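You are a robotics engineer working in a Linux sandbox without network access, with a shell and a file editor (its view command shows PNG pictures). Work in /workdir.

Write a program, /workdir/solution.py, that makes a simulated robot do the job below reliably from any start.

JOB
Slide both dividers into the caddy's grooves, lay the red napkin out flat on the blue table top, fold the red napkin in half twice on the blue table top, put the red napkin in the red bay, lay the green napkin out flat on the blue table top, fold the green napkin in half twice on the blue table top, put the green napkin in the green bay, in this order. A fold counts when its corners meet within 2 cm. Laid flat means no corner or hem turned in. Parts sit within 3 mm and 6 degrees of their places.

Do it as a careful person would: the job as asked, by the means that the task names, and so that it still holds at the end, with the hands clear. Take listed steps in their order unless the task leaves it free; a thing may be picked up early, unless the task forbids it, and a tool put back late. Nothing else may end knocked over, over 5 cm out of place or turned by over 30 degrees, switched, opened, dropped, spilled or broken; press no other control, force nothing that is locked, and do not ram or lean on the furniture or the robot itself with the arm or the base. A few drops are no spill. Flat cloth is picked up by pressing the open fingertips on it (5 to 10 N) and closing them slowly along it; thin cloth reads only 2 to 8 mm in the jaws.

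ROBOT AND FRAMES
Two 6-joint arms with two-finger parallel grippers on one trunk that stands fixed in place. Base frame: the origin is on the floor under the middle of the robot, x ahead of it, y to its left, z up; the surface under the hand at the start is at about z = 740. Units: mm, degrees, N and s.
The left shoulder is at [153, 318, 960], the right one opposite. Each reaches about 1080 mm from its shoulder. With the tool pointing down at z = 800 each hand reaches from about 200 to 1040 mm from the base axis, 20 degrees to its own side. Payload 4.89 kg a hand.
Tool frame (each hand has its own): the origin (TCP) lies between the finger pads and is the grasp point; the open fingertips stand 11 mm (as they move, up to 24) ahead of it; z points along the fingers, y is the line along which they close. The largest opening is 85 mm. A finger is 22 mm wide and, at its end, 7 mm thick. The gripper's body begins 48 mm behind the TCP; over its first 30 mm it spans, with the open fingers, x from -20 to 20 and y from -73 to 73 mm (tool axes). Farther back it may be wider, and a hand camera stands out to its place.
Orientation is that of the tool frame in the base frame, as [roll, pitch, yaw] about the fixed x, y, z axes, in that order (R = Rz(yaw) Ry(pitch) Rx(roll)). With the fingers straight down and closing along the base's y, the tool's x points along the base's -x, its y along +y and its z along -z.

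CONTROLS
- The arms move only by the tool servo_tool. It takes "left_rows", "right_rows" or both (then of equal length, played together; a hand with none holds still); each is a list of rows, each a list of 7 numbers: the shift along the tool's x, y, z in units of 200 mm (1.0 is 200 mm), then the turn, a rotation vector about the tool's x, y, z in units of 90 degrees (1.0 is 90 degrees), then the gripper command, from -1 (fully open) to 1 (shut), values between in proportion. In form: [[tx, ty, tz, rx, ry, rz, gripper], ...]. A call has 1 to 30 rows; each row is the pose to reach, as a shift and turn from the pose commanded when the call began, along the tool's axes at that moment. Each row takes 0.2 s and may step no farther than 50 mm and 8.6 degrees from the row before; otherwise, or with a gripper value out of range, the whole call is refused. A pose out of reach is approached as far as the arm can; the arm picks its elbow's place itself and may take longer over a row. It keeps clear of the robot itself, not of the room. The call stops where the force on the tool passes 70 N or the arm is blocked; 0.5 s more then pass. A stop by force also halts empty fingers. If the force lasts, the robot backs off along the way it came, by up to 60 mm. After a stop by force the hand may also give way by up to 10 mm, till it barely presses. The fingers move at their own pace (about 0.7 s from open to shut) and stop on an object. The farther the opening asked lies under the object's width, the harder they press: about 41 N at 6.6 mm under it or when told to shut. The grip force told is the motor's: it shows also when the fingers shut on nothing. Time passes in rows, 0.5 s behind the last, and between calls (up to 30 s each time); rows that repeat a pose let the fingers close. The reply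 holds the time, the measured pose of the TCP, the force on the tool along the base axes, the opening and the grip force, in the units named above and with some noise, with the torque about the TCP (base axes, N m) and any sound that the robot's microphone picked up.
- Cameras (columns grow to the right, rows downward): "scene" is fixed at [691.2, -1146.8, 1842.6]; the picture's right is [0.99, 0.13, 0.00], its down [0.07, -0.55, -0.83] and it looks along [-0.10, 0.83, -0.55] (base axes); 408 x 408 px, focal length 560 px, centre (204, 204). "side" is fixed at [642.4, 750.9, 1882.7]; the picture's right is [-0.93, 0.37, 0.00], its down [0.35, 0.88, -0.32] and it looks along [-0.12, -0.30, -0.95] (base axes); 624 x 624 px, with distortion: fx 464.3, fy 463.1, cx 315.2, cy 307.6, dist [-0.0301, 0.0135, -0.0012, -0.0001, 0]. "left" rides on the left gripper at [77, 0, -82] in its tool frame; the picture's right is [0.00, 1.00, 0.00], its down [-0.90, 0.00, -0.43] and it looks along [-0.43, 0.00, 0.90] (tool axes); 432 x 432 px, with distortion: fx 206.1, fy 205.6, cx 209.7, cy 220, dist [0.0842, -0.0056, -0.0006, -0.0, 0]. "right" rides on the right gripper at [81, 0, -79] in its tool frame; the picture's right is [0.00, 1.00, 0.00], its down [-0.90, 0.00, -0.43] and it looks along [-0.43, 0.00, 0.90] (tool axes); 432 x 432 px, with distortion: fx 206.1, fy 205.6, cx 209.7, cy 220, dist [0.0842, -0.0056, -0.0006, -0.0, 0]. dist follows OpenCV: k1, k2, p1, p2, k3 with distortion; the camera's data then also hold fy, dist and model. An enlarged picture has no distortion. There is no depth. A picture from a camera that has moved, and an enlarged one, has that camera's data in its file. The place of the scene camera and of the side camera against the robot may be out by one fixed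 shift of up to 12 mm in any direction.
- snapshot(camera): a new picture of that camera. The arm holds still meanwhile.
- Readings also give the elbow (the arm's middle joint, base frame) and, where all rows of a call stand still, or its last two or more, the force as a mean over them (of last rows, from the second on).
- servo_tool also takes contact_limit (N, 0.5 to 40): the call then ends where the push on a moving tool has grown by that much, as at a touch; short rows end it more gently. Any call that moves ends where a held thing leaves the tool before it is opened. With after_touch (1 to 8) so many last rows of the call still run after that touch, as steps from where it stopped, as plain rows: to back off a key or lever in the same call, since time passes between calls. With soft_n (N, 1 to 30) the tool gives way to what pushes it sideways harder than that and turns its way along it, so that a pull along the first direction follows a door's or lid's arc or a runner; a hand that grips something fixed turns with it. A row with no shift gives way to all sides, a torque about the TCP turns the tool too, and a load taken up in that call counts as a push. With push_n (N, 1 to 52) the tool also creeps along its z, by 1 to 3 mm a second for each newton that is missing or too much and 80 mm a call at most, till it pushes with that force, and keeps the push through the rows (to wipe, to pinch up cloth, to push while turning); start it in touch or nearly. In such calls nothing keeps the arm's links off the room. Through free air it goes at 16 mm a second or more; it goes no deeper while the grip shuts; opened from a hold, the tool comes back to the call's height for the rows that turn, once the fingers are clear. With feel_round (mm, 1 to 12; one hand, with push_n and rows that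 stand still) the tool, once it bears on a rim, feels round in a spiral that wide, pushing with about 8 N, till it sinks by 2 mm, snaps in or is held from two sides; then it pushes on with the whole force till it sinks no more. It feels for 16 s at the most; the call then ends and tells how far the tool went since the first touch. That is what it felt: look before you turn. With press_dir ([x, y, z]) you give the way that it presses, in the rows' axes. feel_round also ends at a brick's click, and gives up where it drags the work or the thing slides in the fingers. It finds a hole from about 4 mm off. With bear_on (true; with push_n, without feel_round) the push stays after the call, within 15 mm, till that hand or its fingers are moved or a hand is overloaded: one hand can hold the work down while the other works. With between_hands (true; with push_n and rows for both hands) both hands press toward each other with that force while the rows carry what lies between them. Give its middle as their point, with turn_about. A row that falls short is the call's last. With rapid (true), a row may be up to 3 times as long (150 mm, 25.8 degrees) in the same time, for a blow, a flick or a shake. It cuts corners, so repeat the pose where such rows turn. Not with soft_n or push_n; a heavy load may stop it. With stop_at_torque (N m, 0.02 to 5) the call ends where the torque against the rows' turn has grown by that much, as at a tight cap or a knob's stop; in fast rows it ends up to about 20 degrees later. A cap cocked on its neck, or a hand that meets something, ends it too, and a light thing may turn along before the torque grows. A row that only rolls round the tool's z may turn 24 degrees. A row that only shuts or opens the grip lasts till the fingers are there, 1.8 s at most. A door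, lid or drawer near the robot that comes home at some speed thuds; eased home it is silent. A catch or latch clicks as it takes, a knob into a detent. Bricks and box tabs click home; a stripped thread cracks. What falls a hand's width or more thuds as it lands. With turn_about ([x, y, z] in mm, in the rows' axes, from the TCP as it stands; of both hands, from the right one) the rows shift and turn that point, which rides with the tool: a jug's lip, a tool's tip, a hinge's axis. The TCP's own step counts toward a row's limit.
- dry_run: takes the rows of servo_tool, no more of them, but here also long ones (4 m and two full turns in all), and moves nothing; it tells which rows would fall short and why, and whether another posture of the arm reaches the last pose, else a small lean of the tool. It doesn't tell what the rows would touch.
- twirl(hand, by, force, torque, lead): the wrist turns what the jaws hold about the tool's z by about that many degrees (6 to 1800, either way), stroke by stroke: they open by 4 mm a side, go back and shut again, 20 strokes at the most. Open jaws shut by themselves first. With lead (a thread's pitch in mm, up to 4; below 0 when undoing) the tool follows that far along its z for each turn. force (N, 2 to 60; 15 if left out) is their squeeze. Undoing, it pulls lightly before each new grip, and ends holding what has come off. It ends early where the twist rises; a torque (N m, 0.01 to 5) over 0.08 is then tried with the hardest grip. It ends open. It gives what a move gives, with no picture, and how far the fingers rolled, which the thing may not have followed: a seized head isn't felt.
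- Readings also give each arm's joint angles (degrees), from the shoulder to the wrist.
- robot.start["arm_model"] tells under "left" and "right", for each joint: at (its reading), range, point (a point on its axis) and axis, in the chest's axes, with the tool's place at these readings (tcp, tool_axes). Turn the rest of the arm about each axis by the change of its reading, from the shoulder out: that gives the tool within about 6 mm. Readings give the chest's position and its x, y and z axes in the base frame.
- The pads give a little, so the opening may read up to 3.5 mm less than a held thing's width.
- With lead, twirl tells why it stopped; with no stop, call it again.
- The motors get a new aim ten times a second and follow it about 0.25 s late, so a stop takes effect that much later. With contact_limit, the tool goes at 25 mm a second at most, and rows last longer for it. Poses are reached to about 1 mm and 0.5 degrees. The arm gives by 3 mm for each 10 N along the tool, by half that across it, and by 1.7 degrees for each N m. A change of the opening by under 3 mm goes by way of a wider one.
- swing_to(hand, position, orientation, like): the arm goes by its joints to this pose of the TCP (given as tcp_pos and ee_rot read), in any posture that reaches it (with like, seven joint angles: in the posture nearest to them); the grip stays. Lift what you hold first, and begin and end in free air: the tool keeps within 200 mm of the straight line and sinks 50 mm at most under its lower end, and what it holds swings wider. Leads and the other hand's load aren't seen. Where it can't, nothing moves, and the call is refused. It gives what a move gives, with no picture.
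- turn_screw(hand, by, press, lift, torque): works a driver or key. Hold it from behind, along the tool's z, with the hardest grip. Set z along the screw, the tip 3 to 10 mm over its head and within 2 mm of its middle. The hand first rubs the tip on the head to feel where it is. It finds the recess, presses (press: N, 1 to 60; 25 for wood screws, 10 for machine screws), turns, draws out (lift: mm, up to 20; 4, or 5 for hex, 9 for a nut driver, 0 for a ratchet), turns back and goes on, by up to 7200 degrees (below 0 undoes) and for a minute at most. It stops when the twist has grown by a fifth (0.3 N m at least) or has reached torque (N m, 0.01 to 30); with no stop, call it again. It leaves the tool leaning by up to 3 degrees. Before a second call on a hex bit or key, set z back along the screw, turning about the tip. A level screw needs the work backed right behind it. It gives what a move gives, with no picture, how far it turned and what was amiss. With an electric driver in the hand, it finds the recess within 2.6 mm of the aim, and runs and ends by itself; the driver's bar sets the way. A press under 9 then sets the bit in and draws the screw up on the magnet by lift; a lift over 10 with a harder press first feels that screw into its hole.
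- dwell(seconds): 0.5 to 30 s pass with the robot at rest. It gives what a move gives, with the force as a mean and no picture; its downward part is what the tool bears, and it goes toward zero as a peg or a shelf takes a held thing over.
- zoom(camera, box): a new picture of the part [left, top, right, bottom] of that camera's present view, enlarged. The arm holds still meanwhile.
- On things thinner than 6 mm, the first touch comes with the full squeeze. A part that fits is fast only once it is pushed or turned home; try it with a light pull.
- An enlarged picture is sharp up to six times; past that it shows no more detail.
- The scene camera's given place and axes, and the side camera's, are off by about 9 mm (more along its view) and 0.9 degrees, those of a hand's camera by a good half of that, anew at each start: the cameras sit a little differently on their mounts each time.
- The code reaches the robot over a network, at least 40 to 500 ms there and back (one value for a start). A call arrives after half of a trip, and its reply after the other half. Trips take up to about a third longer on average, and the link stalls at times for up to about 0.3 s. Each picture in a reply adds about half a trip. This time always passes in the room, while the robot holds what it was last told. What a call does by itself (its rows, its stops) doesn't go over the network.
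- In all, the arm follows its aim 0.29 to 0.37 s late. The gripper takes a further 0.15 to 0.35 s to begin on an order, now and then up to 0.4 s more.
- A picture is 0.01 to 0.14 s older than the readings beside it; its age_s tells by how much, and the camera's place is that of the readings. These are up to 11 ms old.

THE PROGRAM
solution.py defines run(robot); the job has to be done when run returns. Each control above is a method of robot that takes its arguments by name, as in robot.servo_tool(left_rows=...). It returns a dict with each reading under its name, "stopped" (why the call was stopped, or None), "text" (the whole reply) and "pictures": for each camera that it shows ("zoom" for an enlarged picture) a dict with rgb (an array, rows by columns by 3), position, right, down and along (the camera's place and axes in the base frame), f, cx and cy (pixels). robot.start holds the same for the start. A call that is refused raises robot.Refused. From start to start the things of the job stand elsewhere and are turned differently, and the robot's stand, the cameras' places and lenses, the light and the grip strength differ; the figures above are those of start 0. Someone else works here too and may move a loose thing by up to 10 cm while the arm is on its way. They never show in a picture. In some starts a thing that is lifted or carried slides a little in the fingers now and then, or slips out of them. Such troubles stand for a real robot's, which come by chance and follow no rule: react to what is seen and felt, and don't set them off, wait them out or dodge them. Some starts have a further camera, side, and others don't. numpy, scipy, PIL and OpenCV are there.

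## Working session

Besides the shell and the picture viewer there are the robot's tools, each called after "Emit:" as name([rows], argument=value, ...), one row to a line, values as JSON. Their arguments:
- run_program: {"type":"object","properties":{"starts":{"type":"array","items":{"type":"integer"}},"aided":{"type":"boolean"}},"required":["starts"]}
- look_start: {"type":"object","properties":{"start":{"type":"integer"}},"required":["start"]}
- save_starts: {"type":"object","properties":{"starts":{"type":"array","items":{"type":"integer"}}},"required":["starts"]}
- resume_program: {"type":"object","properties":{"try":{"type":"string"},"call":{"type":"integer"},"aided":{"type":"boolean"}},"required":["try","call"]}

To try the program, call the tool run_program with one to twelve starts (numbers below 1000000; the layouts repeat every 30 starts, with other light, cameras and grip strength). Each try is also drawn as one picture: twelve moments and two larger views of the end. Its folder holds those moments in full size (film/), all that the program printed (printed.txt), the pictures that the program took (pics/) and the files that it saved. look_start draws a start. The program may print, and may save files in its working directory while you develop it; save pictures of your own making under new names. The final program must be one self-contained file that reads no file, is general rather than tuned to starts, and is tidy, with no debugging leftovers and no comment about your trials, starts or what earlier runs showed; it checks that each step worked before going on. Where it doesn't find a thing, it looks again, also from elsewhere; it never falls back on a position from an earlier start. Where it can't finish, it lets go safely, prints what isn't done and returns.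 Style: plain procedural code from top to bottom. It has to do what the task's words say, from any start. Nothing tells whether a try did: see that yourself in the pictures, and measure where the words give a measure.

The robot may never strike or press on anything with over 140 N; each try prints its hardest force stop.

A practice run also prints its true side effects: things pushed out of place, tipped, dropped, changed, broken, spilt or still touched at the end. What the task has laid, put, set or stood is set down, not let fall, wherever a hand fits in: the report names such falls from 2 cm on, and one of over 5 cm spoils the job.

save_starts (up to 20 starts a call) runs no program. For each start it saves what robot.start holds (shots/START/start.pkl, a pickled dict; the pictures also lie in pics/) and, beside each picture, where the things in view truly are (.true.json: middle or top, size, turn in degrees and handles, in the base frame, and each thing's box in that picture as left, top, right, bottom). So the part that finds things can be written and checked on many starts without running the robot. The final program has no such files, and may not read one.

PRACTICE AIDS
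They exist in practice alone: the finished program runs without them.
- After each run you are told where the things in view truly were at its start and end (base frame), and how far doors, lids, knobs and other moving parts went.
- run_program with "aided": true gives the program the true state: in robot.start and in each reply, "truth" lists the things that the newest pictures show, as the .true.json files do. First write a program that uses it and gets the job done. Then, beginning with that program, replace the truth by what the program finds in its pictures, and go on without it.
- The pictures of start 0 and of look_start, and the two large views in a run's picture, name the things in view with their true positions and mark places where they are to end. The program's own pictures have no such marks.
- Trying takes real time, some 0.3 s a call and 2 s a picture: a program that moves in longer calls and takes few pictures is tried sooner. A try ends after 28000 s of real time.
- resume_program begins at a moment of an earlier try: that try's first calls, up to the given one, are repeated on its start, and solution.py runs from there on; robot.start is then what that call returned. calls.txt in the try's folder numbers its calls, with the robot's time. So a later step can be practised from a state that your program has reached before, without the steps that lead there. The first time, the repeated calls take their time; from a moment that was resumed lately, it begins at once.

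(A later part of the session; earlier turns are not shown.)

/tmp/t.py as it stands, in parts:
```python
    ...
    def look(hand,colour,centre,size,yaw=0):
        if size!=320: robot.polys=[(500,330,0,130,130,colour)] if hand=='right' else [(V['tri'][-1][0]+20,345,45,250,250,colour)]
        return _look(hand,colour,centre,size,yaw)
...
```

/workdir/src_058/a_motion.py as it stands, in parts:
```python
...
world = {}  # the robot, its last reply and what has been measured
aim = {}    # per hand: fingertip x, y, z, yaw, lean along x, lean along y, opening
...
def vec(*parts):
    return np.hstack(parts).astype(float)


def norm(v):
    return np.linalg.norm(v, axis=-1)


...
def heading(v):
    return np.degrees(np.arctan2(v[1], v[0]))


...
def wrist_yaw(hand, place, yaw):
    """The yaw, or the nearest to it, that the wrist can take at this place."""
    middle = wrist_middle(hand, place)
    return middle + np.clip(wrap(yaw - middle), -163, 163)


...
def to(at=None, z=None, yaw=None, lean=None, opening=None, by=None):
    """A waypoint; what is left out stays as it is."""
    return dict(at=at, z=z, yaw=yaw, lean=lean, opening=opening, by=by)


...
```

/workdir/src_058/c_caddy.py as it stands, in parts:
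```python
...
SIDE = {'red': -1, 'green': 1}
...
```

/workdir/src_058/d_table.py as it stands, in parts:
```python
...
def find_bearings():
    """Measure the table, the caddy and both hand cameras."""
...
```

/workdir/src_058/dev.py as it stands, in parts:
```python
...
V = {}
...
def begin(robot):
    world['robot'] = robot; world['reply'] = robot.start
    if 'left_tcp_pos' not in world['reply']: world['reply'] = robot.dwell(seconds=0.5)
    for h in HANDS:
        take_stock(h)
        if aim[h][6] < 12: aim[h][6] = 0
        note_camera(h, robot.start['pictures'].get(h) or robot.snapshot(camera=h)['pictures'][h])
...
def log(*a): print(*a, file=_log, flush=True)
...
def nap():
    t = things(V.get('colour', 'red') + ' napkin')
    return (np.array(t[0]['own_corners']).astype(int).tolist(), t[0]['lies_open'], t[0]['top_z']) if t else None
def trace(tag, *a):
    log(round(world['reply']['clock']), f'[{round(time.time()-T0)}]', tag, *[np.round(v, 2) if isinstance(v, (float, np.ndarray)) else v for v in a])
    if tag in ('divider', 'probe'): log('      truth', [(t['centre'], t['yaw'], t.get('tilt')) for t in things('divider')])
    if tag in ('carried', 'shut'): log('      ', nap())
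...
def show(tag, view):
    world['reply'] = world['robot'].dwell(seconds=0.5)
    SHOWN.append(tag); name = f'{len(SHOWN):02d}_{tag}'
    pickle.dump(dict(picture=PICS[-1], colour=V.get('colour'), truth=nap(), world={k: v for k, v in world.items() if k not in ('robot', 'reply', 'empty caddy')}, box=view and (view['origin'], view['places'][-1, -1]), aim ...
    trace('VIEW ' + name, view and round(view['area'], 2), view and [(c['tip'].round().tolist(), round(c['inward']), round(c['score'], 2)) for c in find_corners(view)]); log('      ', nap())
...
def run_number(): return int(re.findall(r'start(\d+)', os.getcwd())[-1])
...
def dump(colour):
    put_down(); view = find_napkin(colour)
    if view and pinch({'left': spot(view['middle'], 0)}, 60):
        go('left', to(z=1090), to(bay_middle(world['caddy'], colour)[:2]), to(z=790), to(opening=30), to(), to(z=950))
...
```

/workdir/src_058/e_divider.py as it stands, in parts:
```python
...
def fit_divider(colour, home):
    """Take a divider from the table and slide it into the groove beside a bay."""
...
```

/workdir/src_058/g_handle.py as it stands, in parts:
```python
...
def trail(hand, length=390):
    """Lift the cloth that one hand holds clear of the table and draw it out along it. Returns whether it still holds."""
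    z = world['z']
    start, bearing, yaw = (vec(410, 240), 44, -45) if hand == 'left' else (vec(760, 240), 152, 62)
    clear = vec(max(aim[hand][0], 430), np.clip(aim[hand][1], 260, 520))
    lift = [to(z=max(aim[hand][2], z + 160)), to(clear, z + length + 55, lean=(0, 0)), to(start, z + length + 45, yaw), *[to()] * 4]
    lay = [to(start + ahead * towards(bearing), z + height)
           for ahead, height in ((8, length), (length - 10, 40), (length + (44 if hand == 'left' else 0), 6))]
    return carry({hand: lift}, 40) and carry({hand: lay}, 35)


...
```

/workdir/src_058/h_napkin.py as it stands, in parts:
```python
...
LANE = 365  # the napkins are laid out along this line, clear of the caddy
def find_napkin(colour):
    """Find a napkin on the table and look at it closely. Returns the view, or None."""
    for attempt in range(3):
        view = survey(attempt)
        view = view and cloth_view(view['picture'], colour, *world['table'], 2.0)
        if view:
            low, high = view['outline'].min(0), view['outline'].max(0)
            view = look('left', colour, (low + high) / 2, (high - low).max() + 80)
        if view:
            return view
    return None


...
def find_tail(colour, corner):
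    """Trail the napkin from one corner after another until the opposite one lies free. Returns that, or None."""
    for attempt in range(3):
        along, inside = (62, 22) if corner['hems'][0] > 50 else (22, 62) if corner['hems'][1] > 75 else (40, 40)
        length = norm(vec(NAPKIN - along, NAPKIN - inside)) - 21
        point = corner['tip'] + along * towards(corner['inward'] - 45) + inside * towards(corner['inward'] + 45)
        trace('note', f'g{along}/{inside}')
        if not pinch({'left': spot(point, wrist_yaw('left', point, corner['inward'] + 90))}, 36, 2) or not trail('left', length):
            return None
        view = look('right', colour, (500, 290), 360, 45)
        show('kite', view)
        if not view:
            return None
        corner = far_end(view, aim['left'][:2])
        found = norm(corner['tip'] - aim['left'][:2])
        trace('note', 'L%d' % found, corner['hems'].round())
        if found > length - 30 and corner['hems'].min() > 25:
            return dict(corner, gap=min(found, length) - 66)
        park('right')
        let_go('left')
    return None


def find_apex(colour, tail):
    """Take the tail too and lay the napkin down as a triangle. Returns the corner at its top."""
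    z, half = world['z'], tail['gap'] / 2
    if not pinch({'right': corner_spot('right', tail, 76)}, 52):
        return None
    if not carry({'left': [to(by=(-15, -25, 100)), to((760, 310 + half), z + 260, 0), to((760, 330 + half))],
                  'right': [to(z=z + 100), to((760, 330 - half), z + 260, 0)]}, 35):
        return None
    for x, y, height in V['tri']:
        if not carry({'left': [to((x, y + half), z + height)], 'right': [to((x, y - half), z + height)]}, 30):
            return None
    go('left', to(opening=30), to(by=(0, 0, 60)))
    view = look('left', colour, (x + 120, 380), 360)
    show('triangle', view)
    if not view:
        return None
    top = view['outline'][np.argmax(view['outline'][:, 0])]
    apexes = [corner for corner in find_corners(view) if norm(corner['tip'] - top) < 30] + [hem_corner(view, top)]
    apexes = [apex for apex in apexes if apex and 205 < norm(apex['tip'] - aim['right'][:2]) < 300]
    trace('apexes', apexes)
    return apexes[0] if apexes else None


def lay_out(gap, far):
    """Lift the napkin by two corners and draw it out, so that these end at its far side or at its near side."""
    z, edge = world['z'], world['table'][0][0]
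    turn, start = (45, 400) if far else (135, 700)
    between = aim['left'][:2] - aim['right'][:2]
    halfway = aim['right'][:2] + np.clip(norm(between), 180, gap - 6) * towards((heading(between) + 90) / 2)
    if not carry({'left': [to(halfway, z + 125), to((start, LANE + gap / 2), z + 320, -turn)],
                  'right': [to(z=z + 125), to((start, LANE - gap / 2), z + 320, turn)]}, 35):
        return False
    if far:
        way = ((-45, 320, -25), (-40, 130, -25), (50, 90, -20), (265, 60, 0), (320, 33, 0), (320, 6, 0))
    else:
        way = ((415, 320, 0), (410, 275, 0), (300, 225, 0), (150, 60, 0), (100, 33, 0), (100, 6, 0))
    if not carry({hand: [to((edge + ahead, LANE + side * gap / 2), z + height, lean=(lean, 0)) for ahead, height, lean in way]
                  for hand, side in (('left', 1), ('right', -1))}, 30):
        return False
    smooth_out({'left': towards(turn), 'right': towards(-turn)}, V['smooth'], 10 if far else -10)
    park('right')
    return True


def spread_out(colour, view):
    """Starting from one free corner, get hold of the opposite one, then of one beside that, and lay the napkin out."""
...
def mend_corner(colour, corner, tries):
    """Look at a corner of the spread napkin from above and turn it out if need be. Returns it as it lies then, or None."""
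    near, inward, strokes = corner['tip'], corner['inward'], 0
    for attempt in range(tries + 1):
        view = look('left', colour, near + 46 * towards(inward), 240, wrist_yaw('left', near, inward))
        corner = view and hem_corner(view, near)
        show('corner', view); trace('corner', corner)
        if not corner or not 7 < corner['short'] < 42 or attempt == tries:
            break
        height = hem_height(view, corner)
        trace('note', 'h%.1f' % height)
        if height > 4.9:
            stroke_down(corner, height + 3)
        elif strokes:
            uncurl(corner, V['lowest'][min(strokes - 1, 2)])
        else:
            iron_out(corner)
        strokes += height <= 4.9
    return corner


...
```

View /workdir/v/b.png

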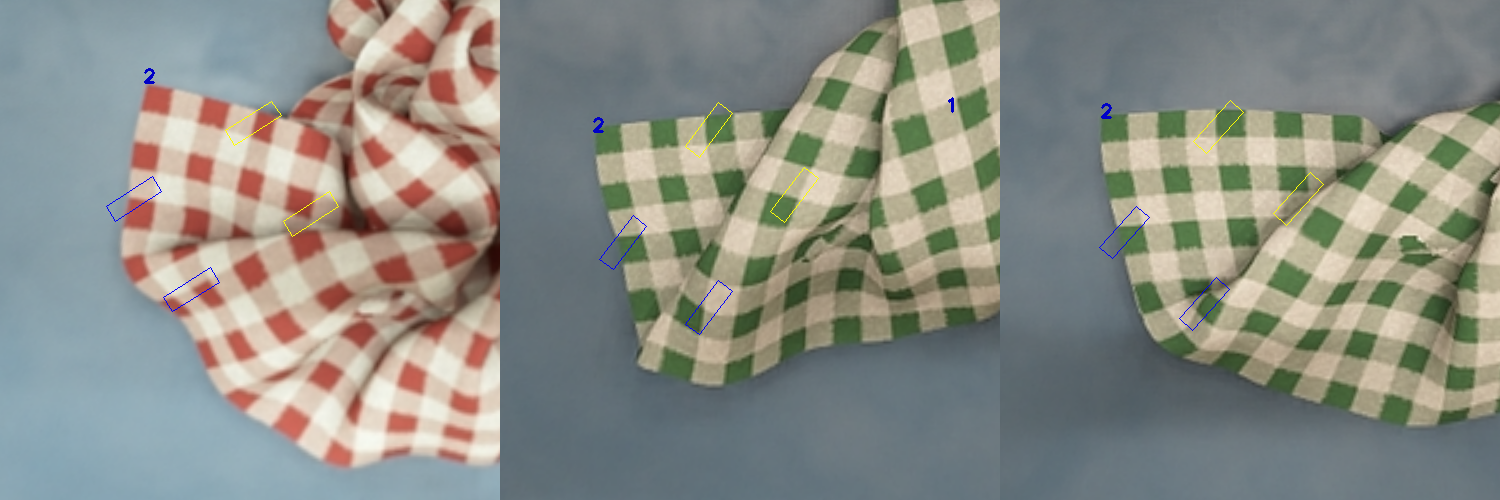

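View /workdir/v/a.png

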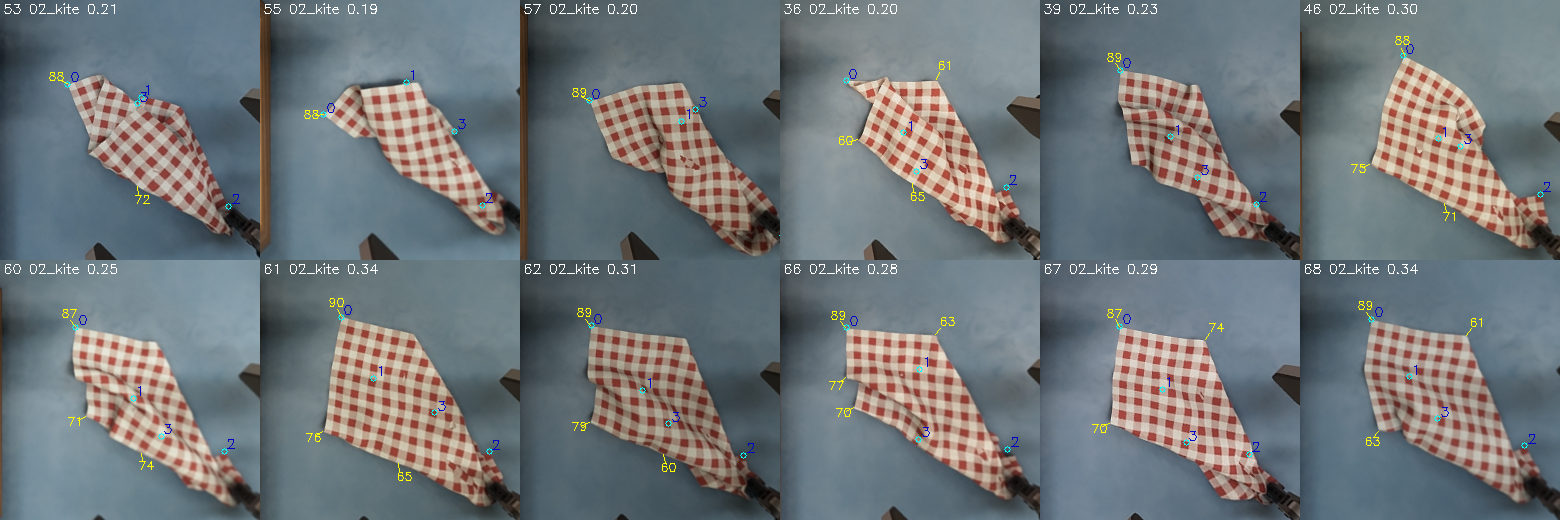

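```bash
cd /workdir && python3 - <<'EOF'
import re
s=open('src/h_napkin.py').read()
s=s.replace("""    for attempt in range(3):
        along, inside = (62, 22) if corner['hems'][0] > 50 else (22, 62) if corner['hems'][1] > 75 else (40, 40)
""","""    for attempt in range(V.get('tails', 3)):
        along, inside = V['grab']
""")
s=s.replace("wrist_yaw('left', point, corner['inward'] + 90))}, 36, 2)","wrist_yaw('left', point, corner['inward'] + 90 + V['twist']))}, 36, 2)")
s=s.replace("to((760, 310 + half), z + 260, 0), to((760, 330 + half))]","to((760, 310 + half), z + 260, V['twist']), to((760, 330 + half))]")
s=s.replace("for x, y, height in V['tri']:","for x, y, height in ((770, 330, 260), (770, 330, 228), (725, 330, 197), (500, 335, 150), (450, 340, 100), (400, 345, 20), (385, 345, 6)):")
s=s.replace("""    trace('apexes', apexes)
""","""    trace('apexes', apexes)
    c = np.array(nap()[0], float)[:, :2]; k = np.argmin(norm(c - aim['right'][:2])); sides = c[[(k + 1) % 4, (k + 3) % 4]]
    D = sides[np.argmax(sides[:, 1])]
    apexes = [dict(tip=D, inward=heading(aim['right'][:2] - D) - 32.6)]
""")
s=s.replace("V['smooth']","58").replace("V['lowest'][min(strokes - 1, 2)]","(8, 4, 2)[min(strokes - 1, 2)]")
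open('src/h_napkin.py','w').write(s)
s=open('src/g_handle.py').read()
s=s.replace("(vec(410, 240), 44, -45)","(vec(410, 240), 44, -45 + V.get('twist', 0))")
open('src/g_handle.py','w').write(s)
EOF
cat > e.py <<'EOF'
def run(robot):
    begin(robot); n = run_number(); V['cap'] = 560; V['tails'] = 1
    ok = find_bearings(); trace('bearings', ok, world['caddy'], world['table'].tolist())
    try:
        home = []
        for c in SIDE:
            ok = fit_divider(c, home); trace('fitted', c, ok); home += [c] * ok
        for k, colour in enumerate(SIDE):
            V['colour'] = colour
            V['grab'], V['twist'] = [((22, 60), 0), ((20, 58), 22), ((18, 58), 45), ((32, 50), 0)][n % 4]
            V['draw'] = 70 * k
            log('VARIANT', V)
            view = find_napkin(colour); show('heap', view)
            if spread_out(colour, view): show('laid', look('left', colour, (540, LANE), 420))
            if not k: dump(colour)
    except Timeout: print('cap')
EOF
./mk.sh; cat mock.py | head -40; cat /tmp/t.py
```

```text
"""Kinematic mock: runs solution.py's motion code with a drawn planar scene; reports row limits and reach."""
import sys, os, pickle, numpy as np, cv2
from scipy.spatial.transform import Rotation as R
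sys.path.insert(0, '/workdir'); import kin
class Mock:
    class Refused(Exception): pass
    def __init__(s):
        s.start = pickle.load(open('/workdir/shots/0/start.pkl', 'rb')); s.t = 0; s.pose = {}; s.q = {}; s.w = {}; s.held = 2.0; s.cam = {}; s.polys = []; s.bars = [(576, 360, -58, 0), (692, 323, -92, 0)]; s.ik = True
        for h in ('left', 'right'):
            s.pose[h] = (np.array(s.start[h+'_tcp_pos'], float), R.from_euler('xyz', s.start[h+'_ee_rot'], degrees=True).as_matrix()); s.q[h] = np.array(s.start[h+'_joint angles']); s.w[h] = 85
            p = s.start['pictures'][h]; P, A = s.pose[h]; s.cam[h] = (A.T@(np.array(p['position'])-P), A.T@np.array([p['right'], p['down'], p['along']]).T)
    def reply(s, stopped=None):
        r = dict(clock=s.t, text='', stopped=stopped, pictures={})
        for h, (P, A) in s.pose.items():
            r.update({h+'_tcp_pos': P.tolist(), h+'_ee_rot': R.from_matrix(A).as_euler('xyz', degrees=True).tolist(), h+'_force': [0, 0, 7], h+'_ft_torque': [0, 0, 0], h+'_gripper_width': max(s.w[h], s.held), h+'_grip_force': 41, h+'_joint angles': s.q[h].tolist()})
        return r
    def dwell(s, seconds): s.t += seconds; return s.reply()
    def servo_tool(s, left_rows=None, right_rows=None, **o):
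        for h, rows in (('left', left_rows), ('right', right_rows)):
            if not rows: continue
            assert len(rows) <= 30
            P0, A0 = s.pose[h]; bad = None
            for i, r in enumerate(rows):
                P = P0+A0@np.array(r[:3])*200; A = A0@R.from_rotvec(np.array(r[3:6])*90, degrees=True).as_matrix()
                assert np.linalg.norm(P-s.pose[h][0]) <= 50 and R.from_matrix(A.T@s.pose[h][1]).magnitude() <= np.radians(8.6), (h, i)
                s.pose[h] = P, A; s.w[h] = (1-r[6])*42.5
                if s.ik and (i % 3 == 0 or i == len(rows)-1):
                    s.q[h], e, pts = kin.ik(h, P, A, s.q[h])
                    if e > 3 or abs(s.q[h][6]) > 168: bad = (h, round(s.t), P.round(), s.q[h].round(), round(e, 1))
            if bad: print('REACH', *bad)
        if left_rows and right_rows: assert len(left_rows) == len(right_rows)
        s.t += 0.2*len(left_rows or right_rows)+0.8
        return s.reply()
    def zoom(s, camera, box):
        P, A = s.pose[camera]; C, B = P+A@s.cam[camera][0], A@s.cam[camera][1]; k = 432/(box[2]-box[0]); f = 206*k; cx, cy = (210-box[0])*k, (220-box[1])*k
        u, v = np.meshgrid(np.arange(432)+.5, np.arange(432)+.5); d = np.dstack([(u-cx)/f, (v-cy)/f, np.ones_like(u)])@B.T
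        def at(z): return C[:2]+d[..., :2]*(z-C[2])/d[..., 2:]
        im = np.full((432, 432, 3), (190, 130, 80), np.uint8); p = at(740)
        im[((p > (329, -92)) & (p < (887, 852))).all(-1)] = (110, 140, 165)
        p = at(746)-(589, 45); im[(abs(p) < (230, 108)).all(-1)] = (170, 120, 70)
exec(open('/workdir/mock.py').read())
print(find_bearings(), world['caddy'], world['table'], robot.t)
robot.bars=[]; robot.held=2
V.update(draw=110, smooth=58, lowest=(12,7,3))
for colour,poly in (('red',(490,680,-11,130,170)),('green',(740,660,8,130,170))):
    V['colour']=colour; robot.polys=[poly+(colour,)]; V['tri']=T3 if colour=='red' else T1
    view=find_napkin(colour); print(first_corner(view))
    _look=look
    def look(hand,colour,centre,size,yaw=0):
        if size!=320: robot.polys=[(500,330,0,130,130,colour)] if hand=='right' else [(V['tri'][-1][0]+20,345,45,250,250,colour)]
        return _look(hand,colour,centre,size,yaw)
    print(spread_out(colour,view), robot.t); look=_look
    robot.polys=[(552,367,3,300,300,colour)]; view=even_out(colour); print(bool(view))
    for c in box_corners(view,-45,45,135,-135):
        c['short']=12; v=look('left',colour,c['tip']+46*towards(c['inward']),240,wrist_yaw('left',c['tip'],c['inward'])); print('h',hem_height(v,c),end=' '); iron_out(c); stroke_down(c,10); uncurl(c,4)
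    print(lay_again(*box_corners(view,-45,45),False), lay_again(*box_corners(view,-135,135),True))
    robot.polys=[(478,367,-2,150,300,colour)]; view=fold_once(colour,view); print(bool(view),robot.t)
    robot.polys=[(452,720,1,300,150,colour)]; print(bool(turn_over(colour,view)), robot.t)
    robot.polys=[(520,720,1,160,150,colour)]; view=look('left',colour,(520,735),260); print(is_box(view,0,(150,150),25,25)); print(stow(colour,dict(view,corner=vec(595,790))))
```

Emit:
run_program(starts=[72,73,74,75,76,77,78,79,80,81,82,83], aided=true)

```text
start 72: the program ran to its end; ended at 564 s after 259 calls; force stops 0; side effects: napkin green is still touched; picture: runs/060_start72/film.png
truly, at the start (base frame, mm): divider middle [574.0, 332.0, 766.0], turned -111.0 degrees; divider middle [642.0, 319.0, 766.0], turned -88.0 degrees; red napkin middle [475.0, 701.0, 759.0], its own corners [[462.0, 781.0, 741.0], [390.0, 681.0, 764.0], [434.0, 593.0, 741.0], [567.0, 773.0, 741.0]], 31% lying open; blue table top top [608.0, 380.0, 740.0], turned -90.0 degrees; red bay top [463.0, 45.0, 746.0], turned -90.0 degrees; green napkin middle [695.0, 690.0, 757.0], its own corners [[692.0, 796.0, 759.0], [682.0, 703.0, 741.0], [690.0, 562.0, 741.0], [730.0, 737.0, 741.0]], 25% lying open; green bay top [715.0, 45.0, 746.0], turned -90.0 degrees; table caddy middle [589.0, 45.0, 762.0], turned -90.0 degrees
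truly, at the end (base frame, mm): divider middle [568.0, 43.0, 772.0], turned -90.0 degrees; divider middle [612.0, 44.0, 772.0], turned -90.0 degrees; red napkin middle [462.0, 39.0, 771.0], its own corners [[493.0, 30.0, 746.0], [526.0, 51.0, 748.0], [450.0, 17.0, 748.0], [424.0, -23.0, 747.0]], 18% lying open; blue table top top [608.0, 380.0, 740.0], turned -90.0 degrees; red bay top [464.0, 44.0, 746.0], turned -90.0 degrees; green napkin middle [580.0, 409.0, 747.0], its own corners [[436.0, 294.0, 741.0], [622.0, 397.0, 746.0], [710.0, 535.0, 741.0], [511.0, 438.0, 748.0]], 42% lying open; green bay top [716.0, 44.0, 746.0], turned -90.0 degrees
truly, parts that move: light switch rocker turns from -7 (shut) to 7 (open) degrees: 7 at the start, 7 to 7 on the way, 7 at the end
cap

start 73: the program ran to its end; ended at 370 s after 179 calls; force stops 0; side effects: none; picture: runs/060_start73/film.png
truly, at the start (base frame, mm): divider middle [564.0, 339.0, 766.0], turned -84.0 degrees; divider middle [627.0, 301.0, 766.0], turned -79.0 degrees; red napkin middle [475.0, 701.0, 759.0], its own corners [[462.0, 781.0, 741.0], [390.0, 681.0, 764.0], [434.0, 593.0, 741.0], [567.0, 773.0, 741.0]], 31% lying open; blue table top top [608.0, 380.0, 740.0], turned -90.0 degrees; red bay top [463.0, 45.0, 746.0], turned -90.0 degrees; green napkin middle [695.0, 690.0, 757.0], its own corners [[692.0, 796.0, 759.0], [682.0, 703.0, 741.0], [690.0, 562.0, 741.0], [730.0, 737.0, 741.0]], 25% lying open; green bay top [715.0, 45.0, 746.0], turned -90.0 degrees; table caddy middle [589.0, 45.0, 762.0], turned -90.0 degrees
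truly, at the end (base frame, mm): divider middle [567.0, 45.0, 772.0], turned -90.0 degrees; divider middle [612.0, 45.0, 772.0], turned -90.0 degrees; red napkin middle [460.0, 51.0, 769.0], its own corners [[420.0, -1.0, 747.0], [528.0, -18.0, 747.0], [532.0, 51.0, 747.0], [373.0, 68.0, 756.0]], 22% lying open; blue table top top [608.0, 380.0, 740.0], turned -90.0 degrees; red bay top [463.0, 45.0, 746.0], turned -90.0 degrees; green napkin middle [571.0, 375.0, 744.0], its own corners [[660.0, 232.0, 741.0], [701.0, 515.0, 741.0], [399.0, 499.0, 741.0], [483.0, 211.0, 746.0]], 80% lying open; green bay top [715.0, 45.0, 746.0], turned -90.0 degrees; table caddy middle [589.0, 45.0, 762.0], turned -90.0 degrees

start 74: the program ran to its end; ended at 407 s after 187 calls; force stops 0; side effects: none; picture: runs/060_start74/film.png
truly, at the start (base frame, mm): divider middle [595.0, 321.0, 766.0], turned -98.0 degrees; divider middle [680.0, 402.0, 766.0], turned -63.0 degrees; red napkin middle [475.0, 701.0, 759.0], its own corners [[462.0, 781.0, 741.0], [390.0, 681.0, 764.0], [434.0, 593.0, 741.0], [567.0, 773.0, 741.0]], 31% lying open; blue table top top [608.0, 380.0, 740.0], turned -90.0 degrees; red bay top [463.0, 45.0, 746.0], turned -90.0 degrees; green napkin middle [695.0, 690.0, 757.0], its own corners [[692.0, 796.0, 759.0], [682.0, 703.0, 741.0], [690.0, 562.0, 741.0], [730.0, 737.0, 741.0]], 25% lying open; green bay top [715.0, 45.0, 746.0], turned -90.0 degrees; table caddy middle [589.0, 45.0, 762.0], turned -90.0 degrees
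truly, at the end (base frame, mm): divider middle [567.0, 45.0, 772.0], turned -90.0 degrees; divider middle [610.0, 44.0, 772.0], turned -90.0 degrees; red napkin middle [454.0, 42.0, 769.0], its own corners [[367.0, 23.0, 747.0], [449.0, 30.0, 755.0], [507.0, 80.0, 747.0], [367.0, 65.0, 747.0]], 18% lying open; blue table top top [608.0, 380.0, 740.0], turned -90.0 degrees; red bay top [462.0, 45.0, 746.0], turned -90.0 degrees; green napkin middle [569.0, 362.0, 744.0], its own corners [[683.0, 234.0, 741.0], [695.0, 492.0, 741.0], [401.0, 489.0, 741.0], [486.0, 212.0, 754.0]], 79% lying open; green bay top [714.0, 45.0, 746.0], turned -90.0 degrees; table caddy middle [588.0, 45.0, 762.0], turned -90.0 degrees

start 75: the program ran to its end; ended at 384 s after 198 calls; force stops 0; side effects: none; picture: runs/060_start75/film.png
truly, at the start (base frame, mm): divider middle [561.0, 316.0, 766.0], turned -89.0 degrees; divider middle [643.0, 269.0, 766.0], turned -89.0 degrees; red napkin middle [474.0, 701.0, 759.0], its own corners [[462.0, 781.0, 741.0], [390.0, 682.0, 764.0], [434.0, 594.0, 741.0], [567.0, 773.0, 741.0]], 31% lying open; blue table top top [608.0, 380.0, 740.0], turned -90.0 degrees; red bay top [463.0, 45.0, 746.0], turned -90.0 degrees; green napkin middle [695.0, 691.0, 757.0], its own corners [[692.0, 796.0, 759.0], [681.0, 703.0, 741.0], [689.0, 562.0, 741.0], [729.0, 737.0, 741.0]], 25% lying open; green bay top [715.0, 45.0, 746.0], turned -90.0 degrees; table caddy middle [589.0, 45.0, 762.0], turned -90.0 degrees
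truly, at the end (base frame, mm): divider middle [553.0, 213.0, 794.0], turned -88.0 degrees; divider middle [567.0, 45.0, 772.0], turned -90.0 degrees; red napkin middle [452.0, 50.0, 773.0], its own corners [[427.0, 79.0, 747.0], [423.0, 5.0, 749.0], [419.0, 13.0, 747.0], [539.0, 83.0, 747.0]], 19% lying open; blue table top top [608.0, 380.0, 740.0], turned -90.0 degrees; red bay top [463.0, 45.0, 746.0], turned -90.0 degrees; green napkin middle [551.0, 383.0, 763.0], its own corners [[598.0, 398.0, 741.0], [594.0, 429.0, 749.0], [522.0, 415.0, 784.0], [572.0, 330.0, 741.0]], 13% lying open; green bay top [715.0, 45.0, 746.0], turned -90.0 degrees
truly, parts that move: light switch rocker turns from -7 (shut) to 7 (open) degrees: 7 at the start, 7 to 7 on the way, 7 at the end

start 76: the program ran to its end; ended at 460 s after 196 calls; force stops 0; side effects: napkin green is still touched; picture: runs/060_start76/film.png
truly, at the start (base frame, mm): divider middle [599.0, 335.0, 766.0], turned -80.0 degrees; divider middle [687.0, 301.0, 766.0], turned -100.0 degrees; red napkin middle [474.0, 701.0, 759.0], its own corners [[462.0, 781.0, 741.0], [390.0, 682.0, 764.0], [434.0, 594.0, 741.0], [567.0, 773.0, 741.0]], 31% lying open; blue table top top [608.0, 380.0, 740.0], turned -90.0 degrees; red bay top [463.0, 45.0, 746.0], turned -90.0 degrees; green napkin middle [695.0, 691.0, 757.0], its own corners [[692.0, 796.0, 759.0], [681.0, 703.0, 741.0], [689.0, 562.0, 741.0], [729.0, 737.0, 741.0]], 25% lying open; green bay top [715.0, 45.0, 746.0], turned -90.0 degrees; table caddy middle [589.0, 45.0, 762.0], turned -90.0 degrees; light switch rocker middle [885.0, -200.0, 1143.0], turned to 7.0 degrees (shut -7.0, open 7.0)
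truly, at the end (base frame, mm): divider middle [566.0, 44.0, 772.0], turned -90.0 degrees; divider middle [611.0, 45.0, 772.0], turned -90.0 degrees; red napkin middle [456.0, 52.0, 768.0], its own corners [[508.0, -15.0, 751.0], [477.0, 55.0, 746.0], [383.0, 54.0, 747.0], [452.0, 6.0, 776.0]], 18% lying open; blue table top top [608.0, 380.0, 740.0], turned -90.0 degrees; red bay top [463.0, 45.0, 746.0], turned -90.0 degrees; green napkin middle [584.0, 391.0, 749.0], its own corners [[481.0, 259.0, 741.0], [651.0, 296.0, 741.0], [719.0, 485.0, 771.0], [494.0, 418.0, 741.0]], 47% lying open; green bay top [715.0, 45.0, 746.0], turned -90.0 degrees; table caddy middle [589.0, 45.0, 762.0], turned -90.0 degrees
truly, parts that move: light switch rocker turns from -7 (shut) to 7 (open) degrees: 7 at the start, 7 to 7 on the way, 7 at the end

start 77: the program ran to its end; ended at 342 s after 170 calls; force stops 0; side effects: none; picture: runs/060_start77/film.png
truly, at the start (base frame, mm): divider middle [601.0, 302.0, 766.0], turned -90.0 degrees; divider middle [686.0, 345.0, 766.0], turned -95.0 degrees; red napkin middle [475.0, 701.0, 759.0], its own corners [[462.0, 781.0, 741.0], [390.0, 681.0, 764.0], [434.0, 593.0, 741.0], [567.0, 773.0, 741.0]], 31% lying open; blue table top top [608.0, 380.0, 740.0], turned -90.0 degrees; red bay top [463.0, 45.0, 746.0], turned -90.0 degrees; green napkin middle [695.0, 690.0, 757.0], its own corners [[692.0, 796.0, 759.0], [682.0, 703.0, 741.0], [690.0, 562.0, 741.0], [730.0, 737.0, 741.0]], 25% lying open; green bay top [715.0, 45.0, 746.0], turned -90.0 degrees; table caddy middle [589.0, 45.0, 762.0], turned -90.0 degrees
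truly, at the end (base frame, mm): divider middle [567.0, 44.0, 772.0], turned -90.0 degrees; divider middle [611.0, 44.0, 772.0], turned -90.0 degrees; red napkin middle [454.0, 32.0, 770.0], its own corners [[492.0, 49.0, 747.0], [495.0, 50.0, 756.0], [454.0, 92.0, 747.0], [446.0, 29.0, 753.0]], 15% lying open; blue table top top [608.0, 380.0, 740.0], turned -90.0 degrees; red bay top [463.0, 45.0, 746.0], turned -90.0 degrees; green napkin middle [480.0, 368.0, 761.0], its own corners [[540.0, 373.0, 741.0], [509.0, 369.0, 741.0], [481.0, 394.0, 747.0], [490.0, 370.0, 741.0]], 21% lying open; green bay top [715.0, 45.0, 746.0], turned -90.0 degrees
truly, parts that move: light switch rocker turns from -7 (shut) to 7 (open) degrees: 7 at the start, 7 to 7 on the way, 7 at the end

start 78: the program ran to its end; ended at 561 s after 268 calls; force stops 0; side effects: napkin green is still touched; picture: runs/060_start78/film.png
truly, at the start (base frame, mm): divider middle [566.0, 296.0, 766.0], turned -96.0 degrees; divider middle [649.0, 297.0, 766.0], turned -111.0 degrees; red napkin middle [475.0, 701.0, 759.0], its own corners [[462.0, 781.0, 741.0], [390.0, 681.0, 764.0], [434.0, 593.0, 741.0], [567.0, 773.0, 741.0]], 31% lying open; blue table top top [608.0, 380.0, 740.0], turned -90.0 degrees; red bay top [463.0, 45.0, 746.0], turned -90.0 degrees; green napkin middle [695.0, 690.0, 757.0], its own corners [[692.0, 796.0, 759.0], [682.0, 703.0, 741.0], [690.0, 562.0, 741.0], [730.0, 737.0, 741.0]], 25% lying open; green bay top [715.0, 45.0, 746.0], turned -90.0 degrees; table caddy middle [589.0, 45.0, 762.0], turned -90.0 degrees
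truly, at the end (base frame, mm): divider middle [567.0, 45.0, 772.0], turned -90.0 degrees; divider middle [611.0, 45.0, 772.0], turned -90.0 degrees; red napkin middle [471.0, 43.0, 772.0], its own corners [[479.0, -56.0, 747.0], [546.0, 68.0, 747.0], [486.0, 32.0, 747.0], [412.0, -1.0, 747.0]], 18% lying open; blue table top top [608.0, 380.0, 740.0], turned -90.0 degrees; red bay top [463.0, 44.0, 746.0], turned -90.0 degrees; green napkin middle [695.0, 690.0, 757.0], its own corners [[692.0, 796.0, 759.0], [682.0, 703.0, 741.0], [689.0, 562.0, 741.0], [730.0, 737.0, 741.0]], 25% lying open; green bay top [715.0, 44.0, 746.0], turned -90.0 degrees
cap

start 79: the program ran to its end; ended at 398 s after 200 calls; force stops 1, the hardest at 70 N; side effects: none; picture: runs/060_start79/film.png
truly, at the start (base frame, mm): divider middle [589.0, 355.0, 766.0], turned -69.0 degrees; divider middle [691.0, 359.0, 766.0], turned -69.0 degrees; red napkin middle [474.0, 701.0, 759.0], its own corners [[462.0, 781.0, 741.0], [390.0, 682.0, 764.0], [434.0, 594.0, 741.0], [567.0, 773.0, 741.0]], 31% lying open; blue table top top [608.0, 380.0, 740.0], turned -90.0 degrees; red bay top [463.0, 45.0, 746.0], turned -90.0 degrees; green napkin middle [695.0, 691.0, 757.0], its own corners [[692.0, 796.0, 759.0], [681.0, 703.0, 741.0], [689.0, 562.0, 741.0], [729.0, 737.0, 741.0]], 25% lying open; green bay top [715.0, 45.0, 746.0], turned -90.0 degrees; table caddy middle [589.0, 45.0, 762.0], turned -90.0 degrees; light switch rocker middle [885.0, -200.0, 1143.0], turned to 7.0 degrees (shut -7.0, open 7.0)
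truly, at the end (base frame, mm): divider middle [566.0, 45.0, 772.0], turned -90.0 degrees; divider middle [611.0, 45.0, 772.0], turned -90.0 degrees; red napkin middle [470.0, 37.0, 773.0], its own corners [[553.0, 43.0, 747.0], [523.0, 83.0, 747.0], [445.0, 16.0, 779.0], [439.0, 13.0, 748.0]], 17% lying open; blue table top top [608.0, 380.0, 740.0], turned -90.0 degrees; red bay top [462.0, 45.0, 746.0], turned -90.0 degrees; green napkin middle [686.0, 665.0, 753.0], its own corners [[689.0, 791.0, 761.0], [681.0, 703.0, 741.0], [640.0, 513.0, 741.0], [755.0, 715.0, 747.0]], 32% lying open; green bay top [714.0, 45.0, 746.0], turned -90.0 degrees
truly, parts that move: light switch rocker turns from -7 (shut) to 7 (open) degrees: 7 at the start, 7 to 7 on the way, 7 at the end

start 80: the program ran to its end; ended at 446 s after 200 calls; force stops 0; side effects: none; picture: runs/060_start80/film.png
truly, at the start (base frame, mm): divider middle [619.0, 345.0, 766.0], turned -98.0 degrees; divider middle [553.0, 311.0, 766.0], turned -80.0 degrees; red napkin middle [475.0, 701.0, 759.0], its own corners [[462.0, 781.0, 741.0], [390.0, 681.0, 764.0], [434.0, 593.0, 741.0], [567.0, 773.0, 741.0]], 31% lying open; blue table top top [608.0, 380.0, 740.0], turned -90.0 degrees; red bay top [463.0, 45.0, 746.0], turned -90.0 degrees; green napkin middle [695.0, 690.0, 757.0], its own corners [[692.0, 796.0, 759.0], [682.0, 703.0, 741.0], [690.0, 562.0, 741.0], [730.0, 737.0, 741.0]], 25% lying open; green bay top [715.0, 45.0, 746.0], turned -90.0 degrees; table caddy middle [589.0, 45.0, 762.0], turned -90.0 degrees
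truly, at the end (base frame, mm): divider middle [611.0, 46.0, 772.0], turned -90.0 degrees; divider middle [567.0, 46.0, 772.0], turned -90.0 degrees; red napkin middle [466.0, 49.0, 770.0], its own corners [[386.0, -16.0, 747.0], [482.0, 21.0, 747.0], [540.0, 106.0, 747.0], [442.0, 101.0, 750.0]], 19% lying open; blue table top top [608.0, 380.0, 740.0], turned -90.0 degrees; red bay top [463.0, 45.0, 746.0], turned -90.0 degrees; green napkin middle [554.0, 376.0, 744.0], its own corners [[664.0, 248.0, 753.0], [670.0, 480.0, 741.0], [390.0, 514.0, 745.0], [456.0, 220.0, 746.0]], 79% lying open; green bay top [715.0, 45.0, 746.0], turned -90.0 degrees; table caddy middle [589.0, 45.0, 762.0], turned -90.0 degrees
truly, parts that move: light switch rocker turns from -7 (shut) to 7 (open) degrees: 7 at the start, 7 to 7 on the way, 7 at the end

start 81: the program ran to its end; ended at 413 s after 206 calls; force stops 0; side effects: none; picture: runs/060_start81/film.png
truly, at the start (base frame, mm): divider middle [595.0, 299.0, 766.0], turned -75.0 degrees; divider middle [697.0, 354.0, 766.0], turned -88.0 degrees; red napkin middle [475.0, 701.0, 759.0], its own corners [[462.0, 781.0, 741.0], [390.0, 681.0, 764.0], [434.0, 593.0, 741.0], [567.0, 773.0, 741.0]], 31% lying open; blue table top top [608.0, 380.0, 740.0], turned -90.0 degrees; red bay top [463.0, 45.0, 746.0], turned -90.0 degrees; green napkin middle [695.0, 690.0, 757.0], its own corners [[692.0, 796.0, 759.0], [682.0, 703.0, 741.0], [690.0, 562.0, 741.0], [730.0, 737.0, 741.0]], 25% lying open; green bay top [715.0, 45.0, 746.0], turned -90.0 degrees; table caddy middle [589.0, 45.0, 762.0], turned -90.0 degrees
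truly, at the end (base frame, mm): divider middle [568.0, 45.0, 772.0], turned -90.0 degrees; divider middle [612.0, 45.0, 772.0], turned -90.0 degrees; red napkin middle [454.0, 28.0, 775.0], its own corners [[374.0, 10.0, 747.0], [498.0, -22.0, 750.0], [469.0, 91.0, 747.0], [403.0, 84.0, 751.0]], 18% lying open; blue table top top [608.0, 380.0, 740.0], turned -90.0 degrees; red bay top [464.0, 44.0, 746.0], turned -90.0 degrees; green napkin middle [595.0, 400.0, 742.0], its own corners [[744.0, 258.0, 743.0], [729.0, 546.0, 741.0], [439.0, 545.0, 741.0], [463.0, 246.0, 745.0]], 94% lying open; green bay top [716.0, 44.0, 746.0], turned -90.0 degrees; table caddy middle [590.0, 44.0, 762.0], turned -90.0 degrees
truly, parts that move: light switch rocker turns from -7 (shut) to 7 (open) degrees: 7 at the start, 7 to 7 on the way, 7 at the end

start 82: the program ran to its end; ended at 393 s after 179 calls; force stops 0; side effects: none; picture: runs/060_start82/film.png
truly, at the start (base frame, mm): divider middle [593.0, 271.0, 766.0], turned -97.0 degrees; divider middle [651.0, 321.0, 766.0], turned -89.0 degrees; red napkin middle [475.0, 701.0, 759.0], its own corners [[462.0, 781.0, 741.0], [390.0, 681.0, 764.0], [434.0, 593.0, 741.0], [567.0, 773.0, 741.0]], 31% lying open; blue table top top [608.0, 380.0, 740.0], turned -90.0 degrees; red bay top [463.0, 45.0, 746.0], turned -90.0 degrees; green napkin middle [695.0, 690.0, 757.0], its own corners [[692.0, 796.0, 759.0], [682.0, 703.0, 741.0], [690.0, 562.0, 741.0], [730.0, 737.0, 741.0]], 25% lying open; green bay top [715.0, 45.0, 746.0], turned -90.0 degrees; table caddy middle [589.0, 45.0, 762.0], turned -90.0 degrees
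truly, at the end (base frame, mm): divider middle [567.0, 45.0, 772.0], turned -90.0 degrees; divider middle [612.0, 44.0, 772.0], turned -90.0 degrees; red napkin middle [478.0, 52.0, 769.0], its own corners [[460.0, -23.0, 747.0], [536.0, 72.0, 747.0], [447.0, 105.0, 747.0], [368.0, 67.0, 747.0]], 18% lying open; blue table top top [608.0, 380.0, 740.0], turned -90.0 degrees; red bay top [463.0, 45.0, 746.0], turned -90.0 degrees; green napkin middle [566.0, 342.0, 744.0], its own corners [[669.0, 212.0, 741.0], [671.0, 482.0, 741.0], [388.0, 450.0, 741.0], [482.0, 246.0, 741.0]], 76% lying open; green bay top [715.0, 45.0, 746.0], turned -90.0 degrees; table caddy middle [589.0, 45.0, 762.0], turned -90.0 degrees
truly, parts that move: light switch rocker turns from -7 (shut) to 7 (open) degrees: 7 at the start, 7 to 7 on the way, 7 at the end

start 83: the program ran to its end; ended at 244 s after 137 calls; force stops 0; side effects: none; picture: runs/060_start83/film.png
truly, at the start (base frame, mm): divider middle [604.0, 288.0, 766.0], turned -88.0 degrees; divider middle [690.0, 375.0, 766.0], turned -107.0 degrees; red napkin middle [475.0, 701.0, 759.0], its own corners [[462.0, 781.0, 741.0], [390.0, 681.0, 764.0], [434.0, 593.0, 741.0], [567.0, 773.0, 741.0]], 31% lying open; blue table top top [608.0, 380.0, 740.0], turned -90.0 degrees; red bay top [463.0, 45.0, 746.0], turned -90.0 degrees; green napkin middle [695.0, 690.0, 757.0], its own corners [[692.0, 796.0, 759.0], [682.0, 703.0, 741.0], [690.0, 562.0, 741.0], [730.0, 737.0, 741.0]], 25% lying open; green bay top [715.0, 45.0, 746.0], turned -90.0 degrees; table caddy middle [589.0, 45.0, 762.0], turned -90.0 degrees
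truly, at the end (base frame, mm): divider middle [568.0, 44.0, 772.0], turned -90.0 degrees; divider middle [612.0, 46.0, 772.0], turned -90.0 degrees; red napkin middle [452.0, 44.0, 771.0], its own corners [[460.0, -23.0, 747.0], [514.0, 44.0, 747.0], [491.0, 75.0, 747.0], [444.0, 47.0, 758.0]], 17% lying open; blue table top top [608.0, 380.0, 740.0], turned -90.0 degrees; red bay top [464.0, 45.0, 746.0], turned -90.0 degrees; green napkin middle [688.0, 664.0, 753.0], its own corners [[684.0, 794.0, 760.0], [682.0, 703.0, 741.0], [639.0, 518.0, 741.0], [757.0, 711.0, 747.0]], 33% lying open; green bay top [716.0, 45.0, 746.0], turned -90.0 degrees
```

```bash
cd /workdir; python3 brief.py 060 | cut -c1-260; grep -h "fitted" runs/060_start*/log.txt | awk '{printf "%s:%s:%s ",$1,$4,$5}'; echo; sed -n 1,60p runs/060_start75/log.txt | cut -c1-220
```

```text
#72r 01_heap@353:.33 g22/60 p0.0 p1.3 02_kite:.38 L358 [ 89. 167.] p1.5 03_tria:.5 p1.8 04_laid:1.04 PUT p1.9 
#72g 05_heap@505:.26 06_draw:.32 g22/60 p0.0 p1.5
#73r 01_heap@152:.33 g20/58 p7.5 02_kite:.24 L296 [0. 0.] PUT p1.8 
#73g 03_heap@245:.26 04_draw:.32 g20/58 p1.9 05_kite:.26 L353 [ 60. 128.] p1.5 06_tria:.48 p2.0 07_laid:.82
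#74r 01_heap@152:.33 g18/58 p7.2 02_kite:.2 L292 [0. 0.] PUT p5.1 
#74g 03_heap@277:.26 04_draw:.32 g18/58 p1.9 05_kite:.25 L364 [ 58. 123.] p1.7 06_tria:.59 p2.2 07_laid:.82
#75r 01_heap@267:.33 g32/50 p0.1 p0.0 PUT p5.7 
#75g 02_heap@348:.26 03_draw:.31 g32/50 p1.7 STOP:slip
#76r 01_heap@179:.33 g22/60 p0.7 p6.3 02_kite:.28 L352 [140.  57.] p1.8 03_tria:.44 p2.0 04_laid:.56 PUT p7.8 
#76g 05_heap@364:.26 06_draw:.32 g22/60 p0.0 p1.7 07_kite:.31 L354 [78. 95.] p4.7 STOP:slip
#77r 01_heap@155:.33 g20/58 p4.7 02_kite:.28 L362 [135.  79.] p2.1 03_tria:.49 p2.1 04_laid:.5 PUT p10.3 
#77g 05_heap@298:.26 06_draw:.32 g20/58 p1.8 STOP:slip
#78r 01_heap@458:.33 g18/58 p2.2 02_kite:.17 L254 [ 88. 114.] PUT p4.5 
#78g 03_heap@554:.26
#79r 01_heap@272:.33 g32/50 p1.1 STOP:slip PUT p7.0 
#79g 02_heap@348:.27 03_draw:.32 g32/50 p0.0 p0.0
#80r 01_heap@193:.33 g22/60 p0.3 p1.7 02_kite:.26 L316 [0. 0.] PUT p3.7 
#80g 03_heap@303:.26 04_draw:.32 g22/60 p0.0 p1.7 05_kite:.32 L345 [ 93. 111.] p1.9 06_tria:.4 p1.7 07_laid:.82
#81r 01_heap@184:.33 g20/58 p2.8 02_kite:.21 L250 [0. 0.] PUT p2.2 
#81g 03_heap@276:.26 04_draw:.32 g20/58 p6.9 05_kite:.26 L343 [ 48. 137.] p1.6 06_tria:.45 p2.3 07_laid:.88
#82r 01_heap@152:.33 g18/58 p7.1 02_kite:.13 L229 [64. 48.] PUT p5.6 
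#82g 03_heap@263:.26 04_draw:.32 g18/58 p3.6 05_kite:.25 L332 [37. 37.] p6.4 06_tria:.39 p2.0 07_laid:.78
#83r 01_heap@148:.33 g32/50 p1.6 STOP:slip PUT p10.2 
#83g 02_heap@199:.27 03_draw:.32 g32/50 p0.0 p0.0
102:red:True 343:green:True 100:red:True 143:green:True 101:red:True 143:green:True 127:red:True 258:green:False 113:red:True 168:green:True 102:red:True 146:green:True 107:red:True 448:green:True 224:red:True 264:green:True 125:red:True 183:green:True 127:red:True 176:green:True 100:red:True 143:green:True 99:red:True 139:green:True 
58 [68] bearings True [589.2  44.9 746.    0. ] [[316.0, -94.0], [898.0, 863.0]]
63 [77] caddy [589.2  44.8 746.   -0. ]
69 [88] divider [561.3 316.5 -89.4] False
      truth [([561.0, 316.0, 766.0], -89.0, 0), ([643.0, 269.0, 766.0], -89.0, 0)]
   STOP 80.2 stopped in row 10 (left hand): the held thing left the tool; the commanded pose is now the measured one | 
87 [114] sits red 0 False -6.0
94 [125] caddy [589.2  44.8 746.   -0. ]
102 [138] divider [643.1 269.2 -88.8] False
      truth [([558.0, 213.0, 794.0], -84.0, 17), ([643.0, 269.0, 766.0], -89.0, 0)]
113 [153] held check [589.2  45.  746.   -0. ]
117 [158] probe False 0.03 [-0.5, 0.1, -1.5] 32.0
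      truth [([553.0, 213.0, 794.0], -88.0, 17), ([567.0, 45.0, 804.0], -90.0, 0)]
119 [163] down 0.1 [-0.1, -0.6, -0.2] [0.01, 0.0, -0.07]
126 [170] sits red 0 True -0.4
127 [173] fitted red True
133 [179] caddy [589.2  44.8 746.    0. ]
137 [185] divider None False
      truth [([553.0, 213.0, 794.0], -88.0, 17), ([567.0, 45.0, 772.0], -90.0, 0)]
143 [193] caddy [589.   44.7 746.    0. ]
154 [209] caddy [589.1  44.7 746.    0. ]
158 [215] divider None False
      truth [([553.0, 213.0, 794.0], -88.0, 17), ([567.0, 45.0, 772.0], -90.0, 0)]
165 [224] caddy [589.1  45.  746.    0. ]
169 [230] divider None False
      truth [([553.0, 213.0, 794.0], -88.0, 17), ([567.0, 45.0, 772.0], -90.0, 0)]
176 [238] caddy [589.   44.7 746.    0. ]
180 [245] divider None False
      truth [([553.0, 213.0, 794.0], -88.0, 17), ([567.0, 45.0, 772.0], -90.0, 0)]
188 [256] caddy [589.   44.9 746.   -0. ]
199 [272] caddy [589.1  44.9 746.   -0. ]
203 [278] divider None False
      truth [([553.0, 213.0, 794.0], -88.0, 17), ([567.0, 45.0, 772.0], -90.0, 0)]
210 [288] caddy [589.   44.7 746.    0. ]
221 [304] caddy [589.2  45.  746.   -0. ]
225 [310] divider None False
      truth [([553.0, 213.0, 794.0], -88.0, 17), ([567.0, 45.0, 772.0], -90.0, 0)]
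232 [319] caddy [589.2  45.  746.    0. ]
236 [326] divider None False
      truth [([553.0, 213.0, 794.0], -88.0, 17), ([567.0, 45.0, 772.0], -90.0, 0)]
242 [336] caddy [589.2  44.8 746.    0. ]
253 [352] caddy [589.1  45.  746.    0. ]
258 [359] fitted green False
VARIANT {'cap': 560, 'tails': 1, 'colour': 'red', 'grab': (32, 50), 'twist': 0, 'draw': 0}
267 [369] VIEW 01_heap 0.33 [([433.0, 593.0], 32, 0.93), ([566.0, 773.0], -115, 0.66)]
       ([[462, 781, 741], [390, 682, 764], [434, 594, 741], [567, 773, 741]], 0.31, 801.0)
267 [369] note g32/50
277 [396] shut {'left': (2.4, 9.4, 0.1, 31.1)}
       ([[459, 783, 741], [386, 680, 764], [419, 585, 741], [576, 764, 741]], 0.33, 801.0)
287 [432] shut {'left': (2.2, 9.6, 0.0, 31.4)}
       ([[459, 783, 741], [386, 678, 764], [412, 596, 756], [580, 758, 741]], 0.33, 801.0)
290 [440] put down [] []
318 [508] shut {'left': (0.7, 7.3, 5.7, 7.8)}
       ([[457, 783, 741], [393, 684, 768], [428, 616, 744], [576, 760, 741]], 0.27, 800.0)
325 [533] again {'left': (5.1, 4.7)}
331 [557] again {'left': (5.1, 4.6)}
VARIANT {'cap': 560, 'tails': 1, 'colour': 'green', 'grab': (32, 50), 'twist': 0, 'draw': 70}
348 [617] VIEW 02_heap 0.26 [([690.0, 562.0], 52, 0.91)]
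       ([[692, 796, 759], [681, 703, 741], [689, 562, 741], [729, 737, 741]], 0.25, 789.0)
367 [650] VIEW 03_drawn 0.31 [([646.0, 511.0], 49, 0.89)]
       ([[695, 793, 761], [681, 703, 741], [646, 512, 741], [746, 731, 746]], 0.31, 785.0)
```

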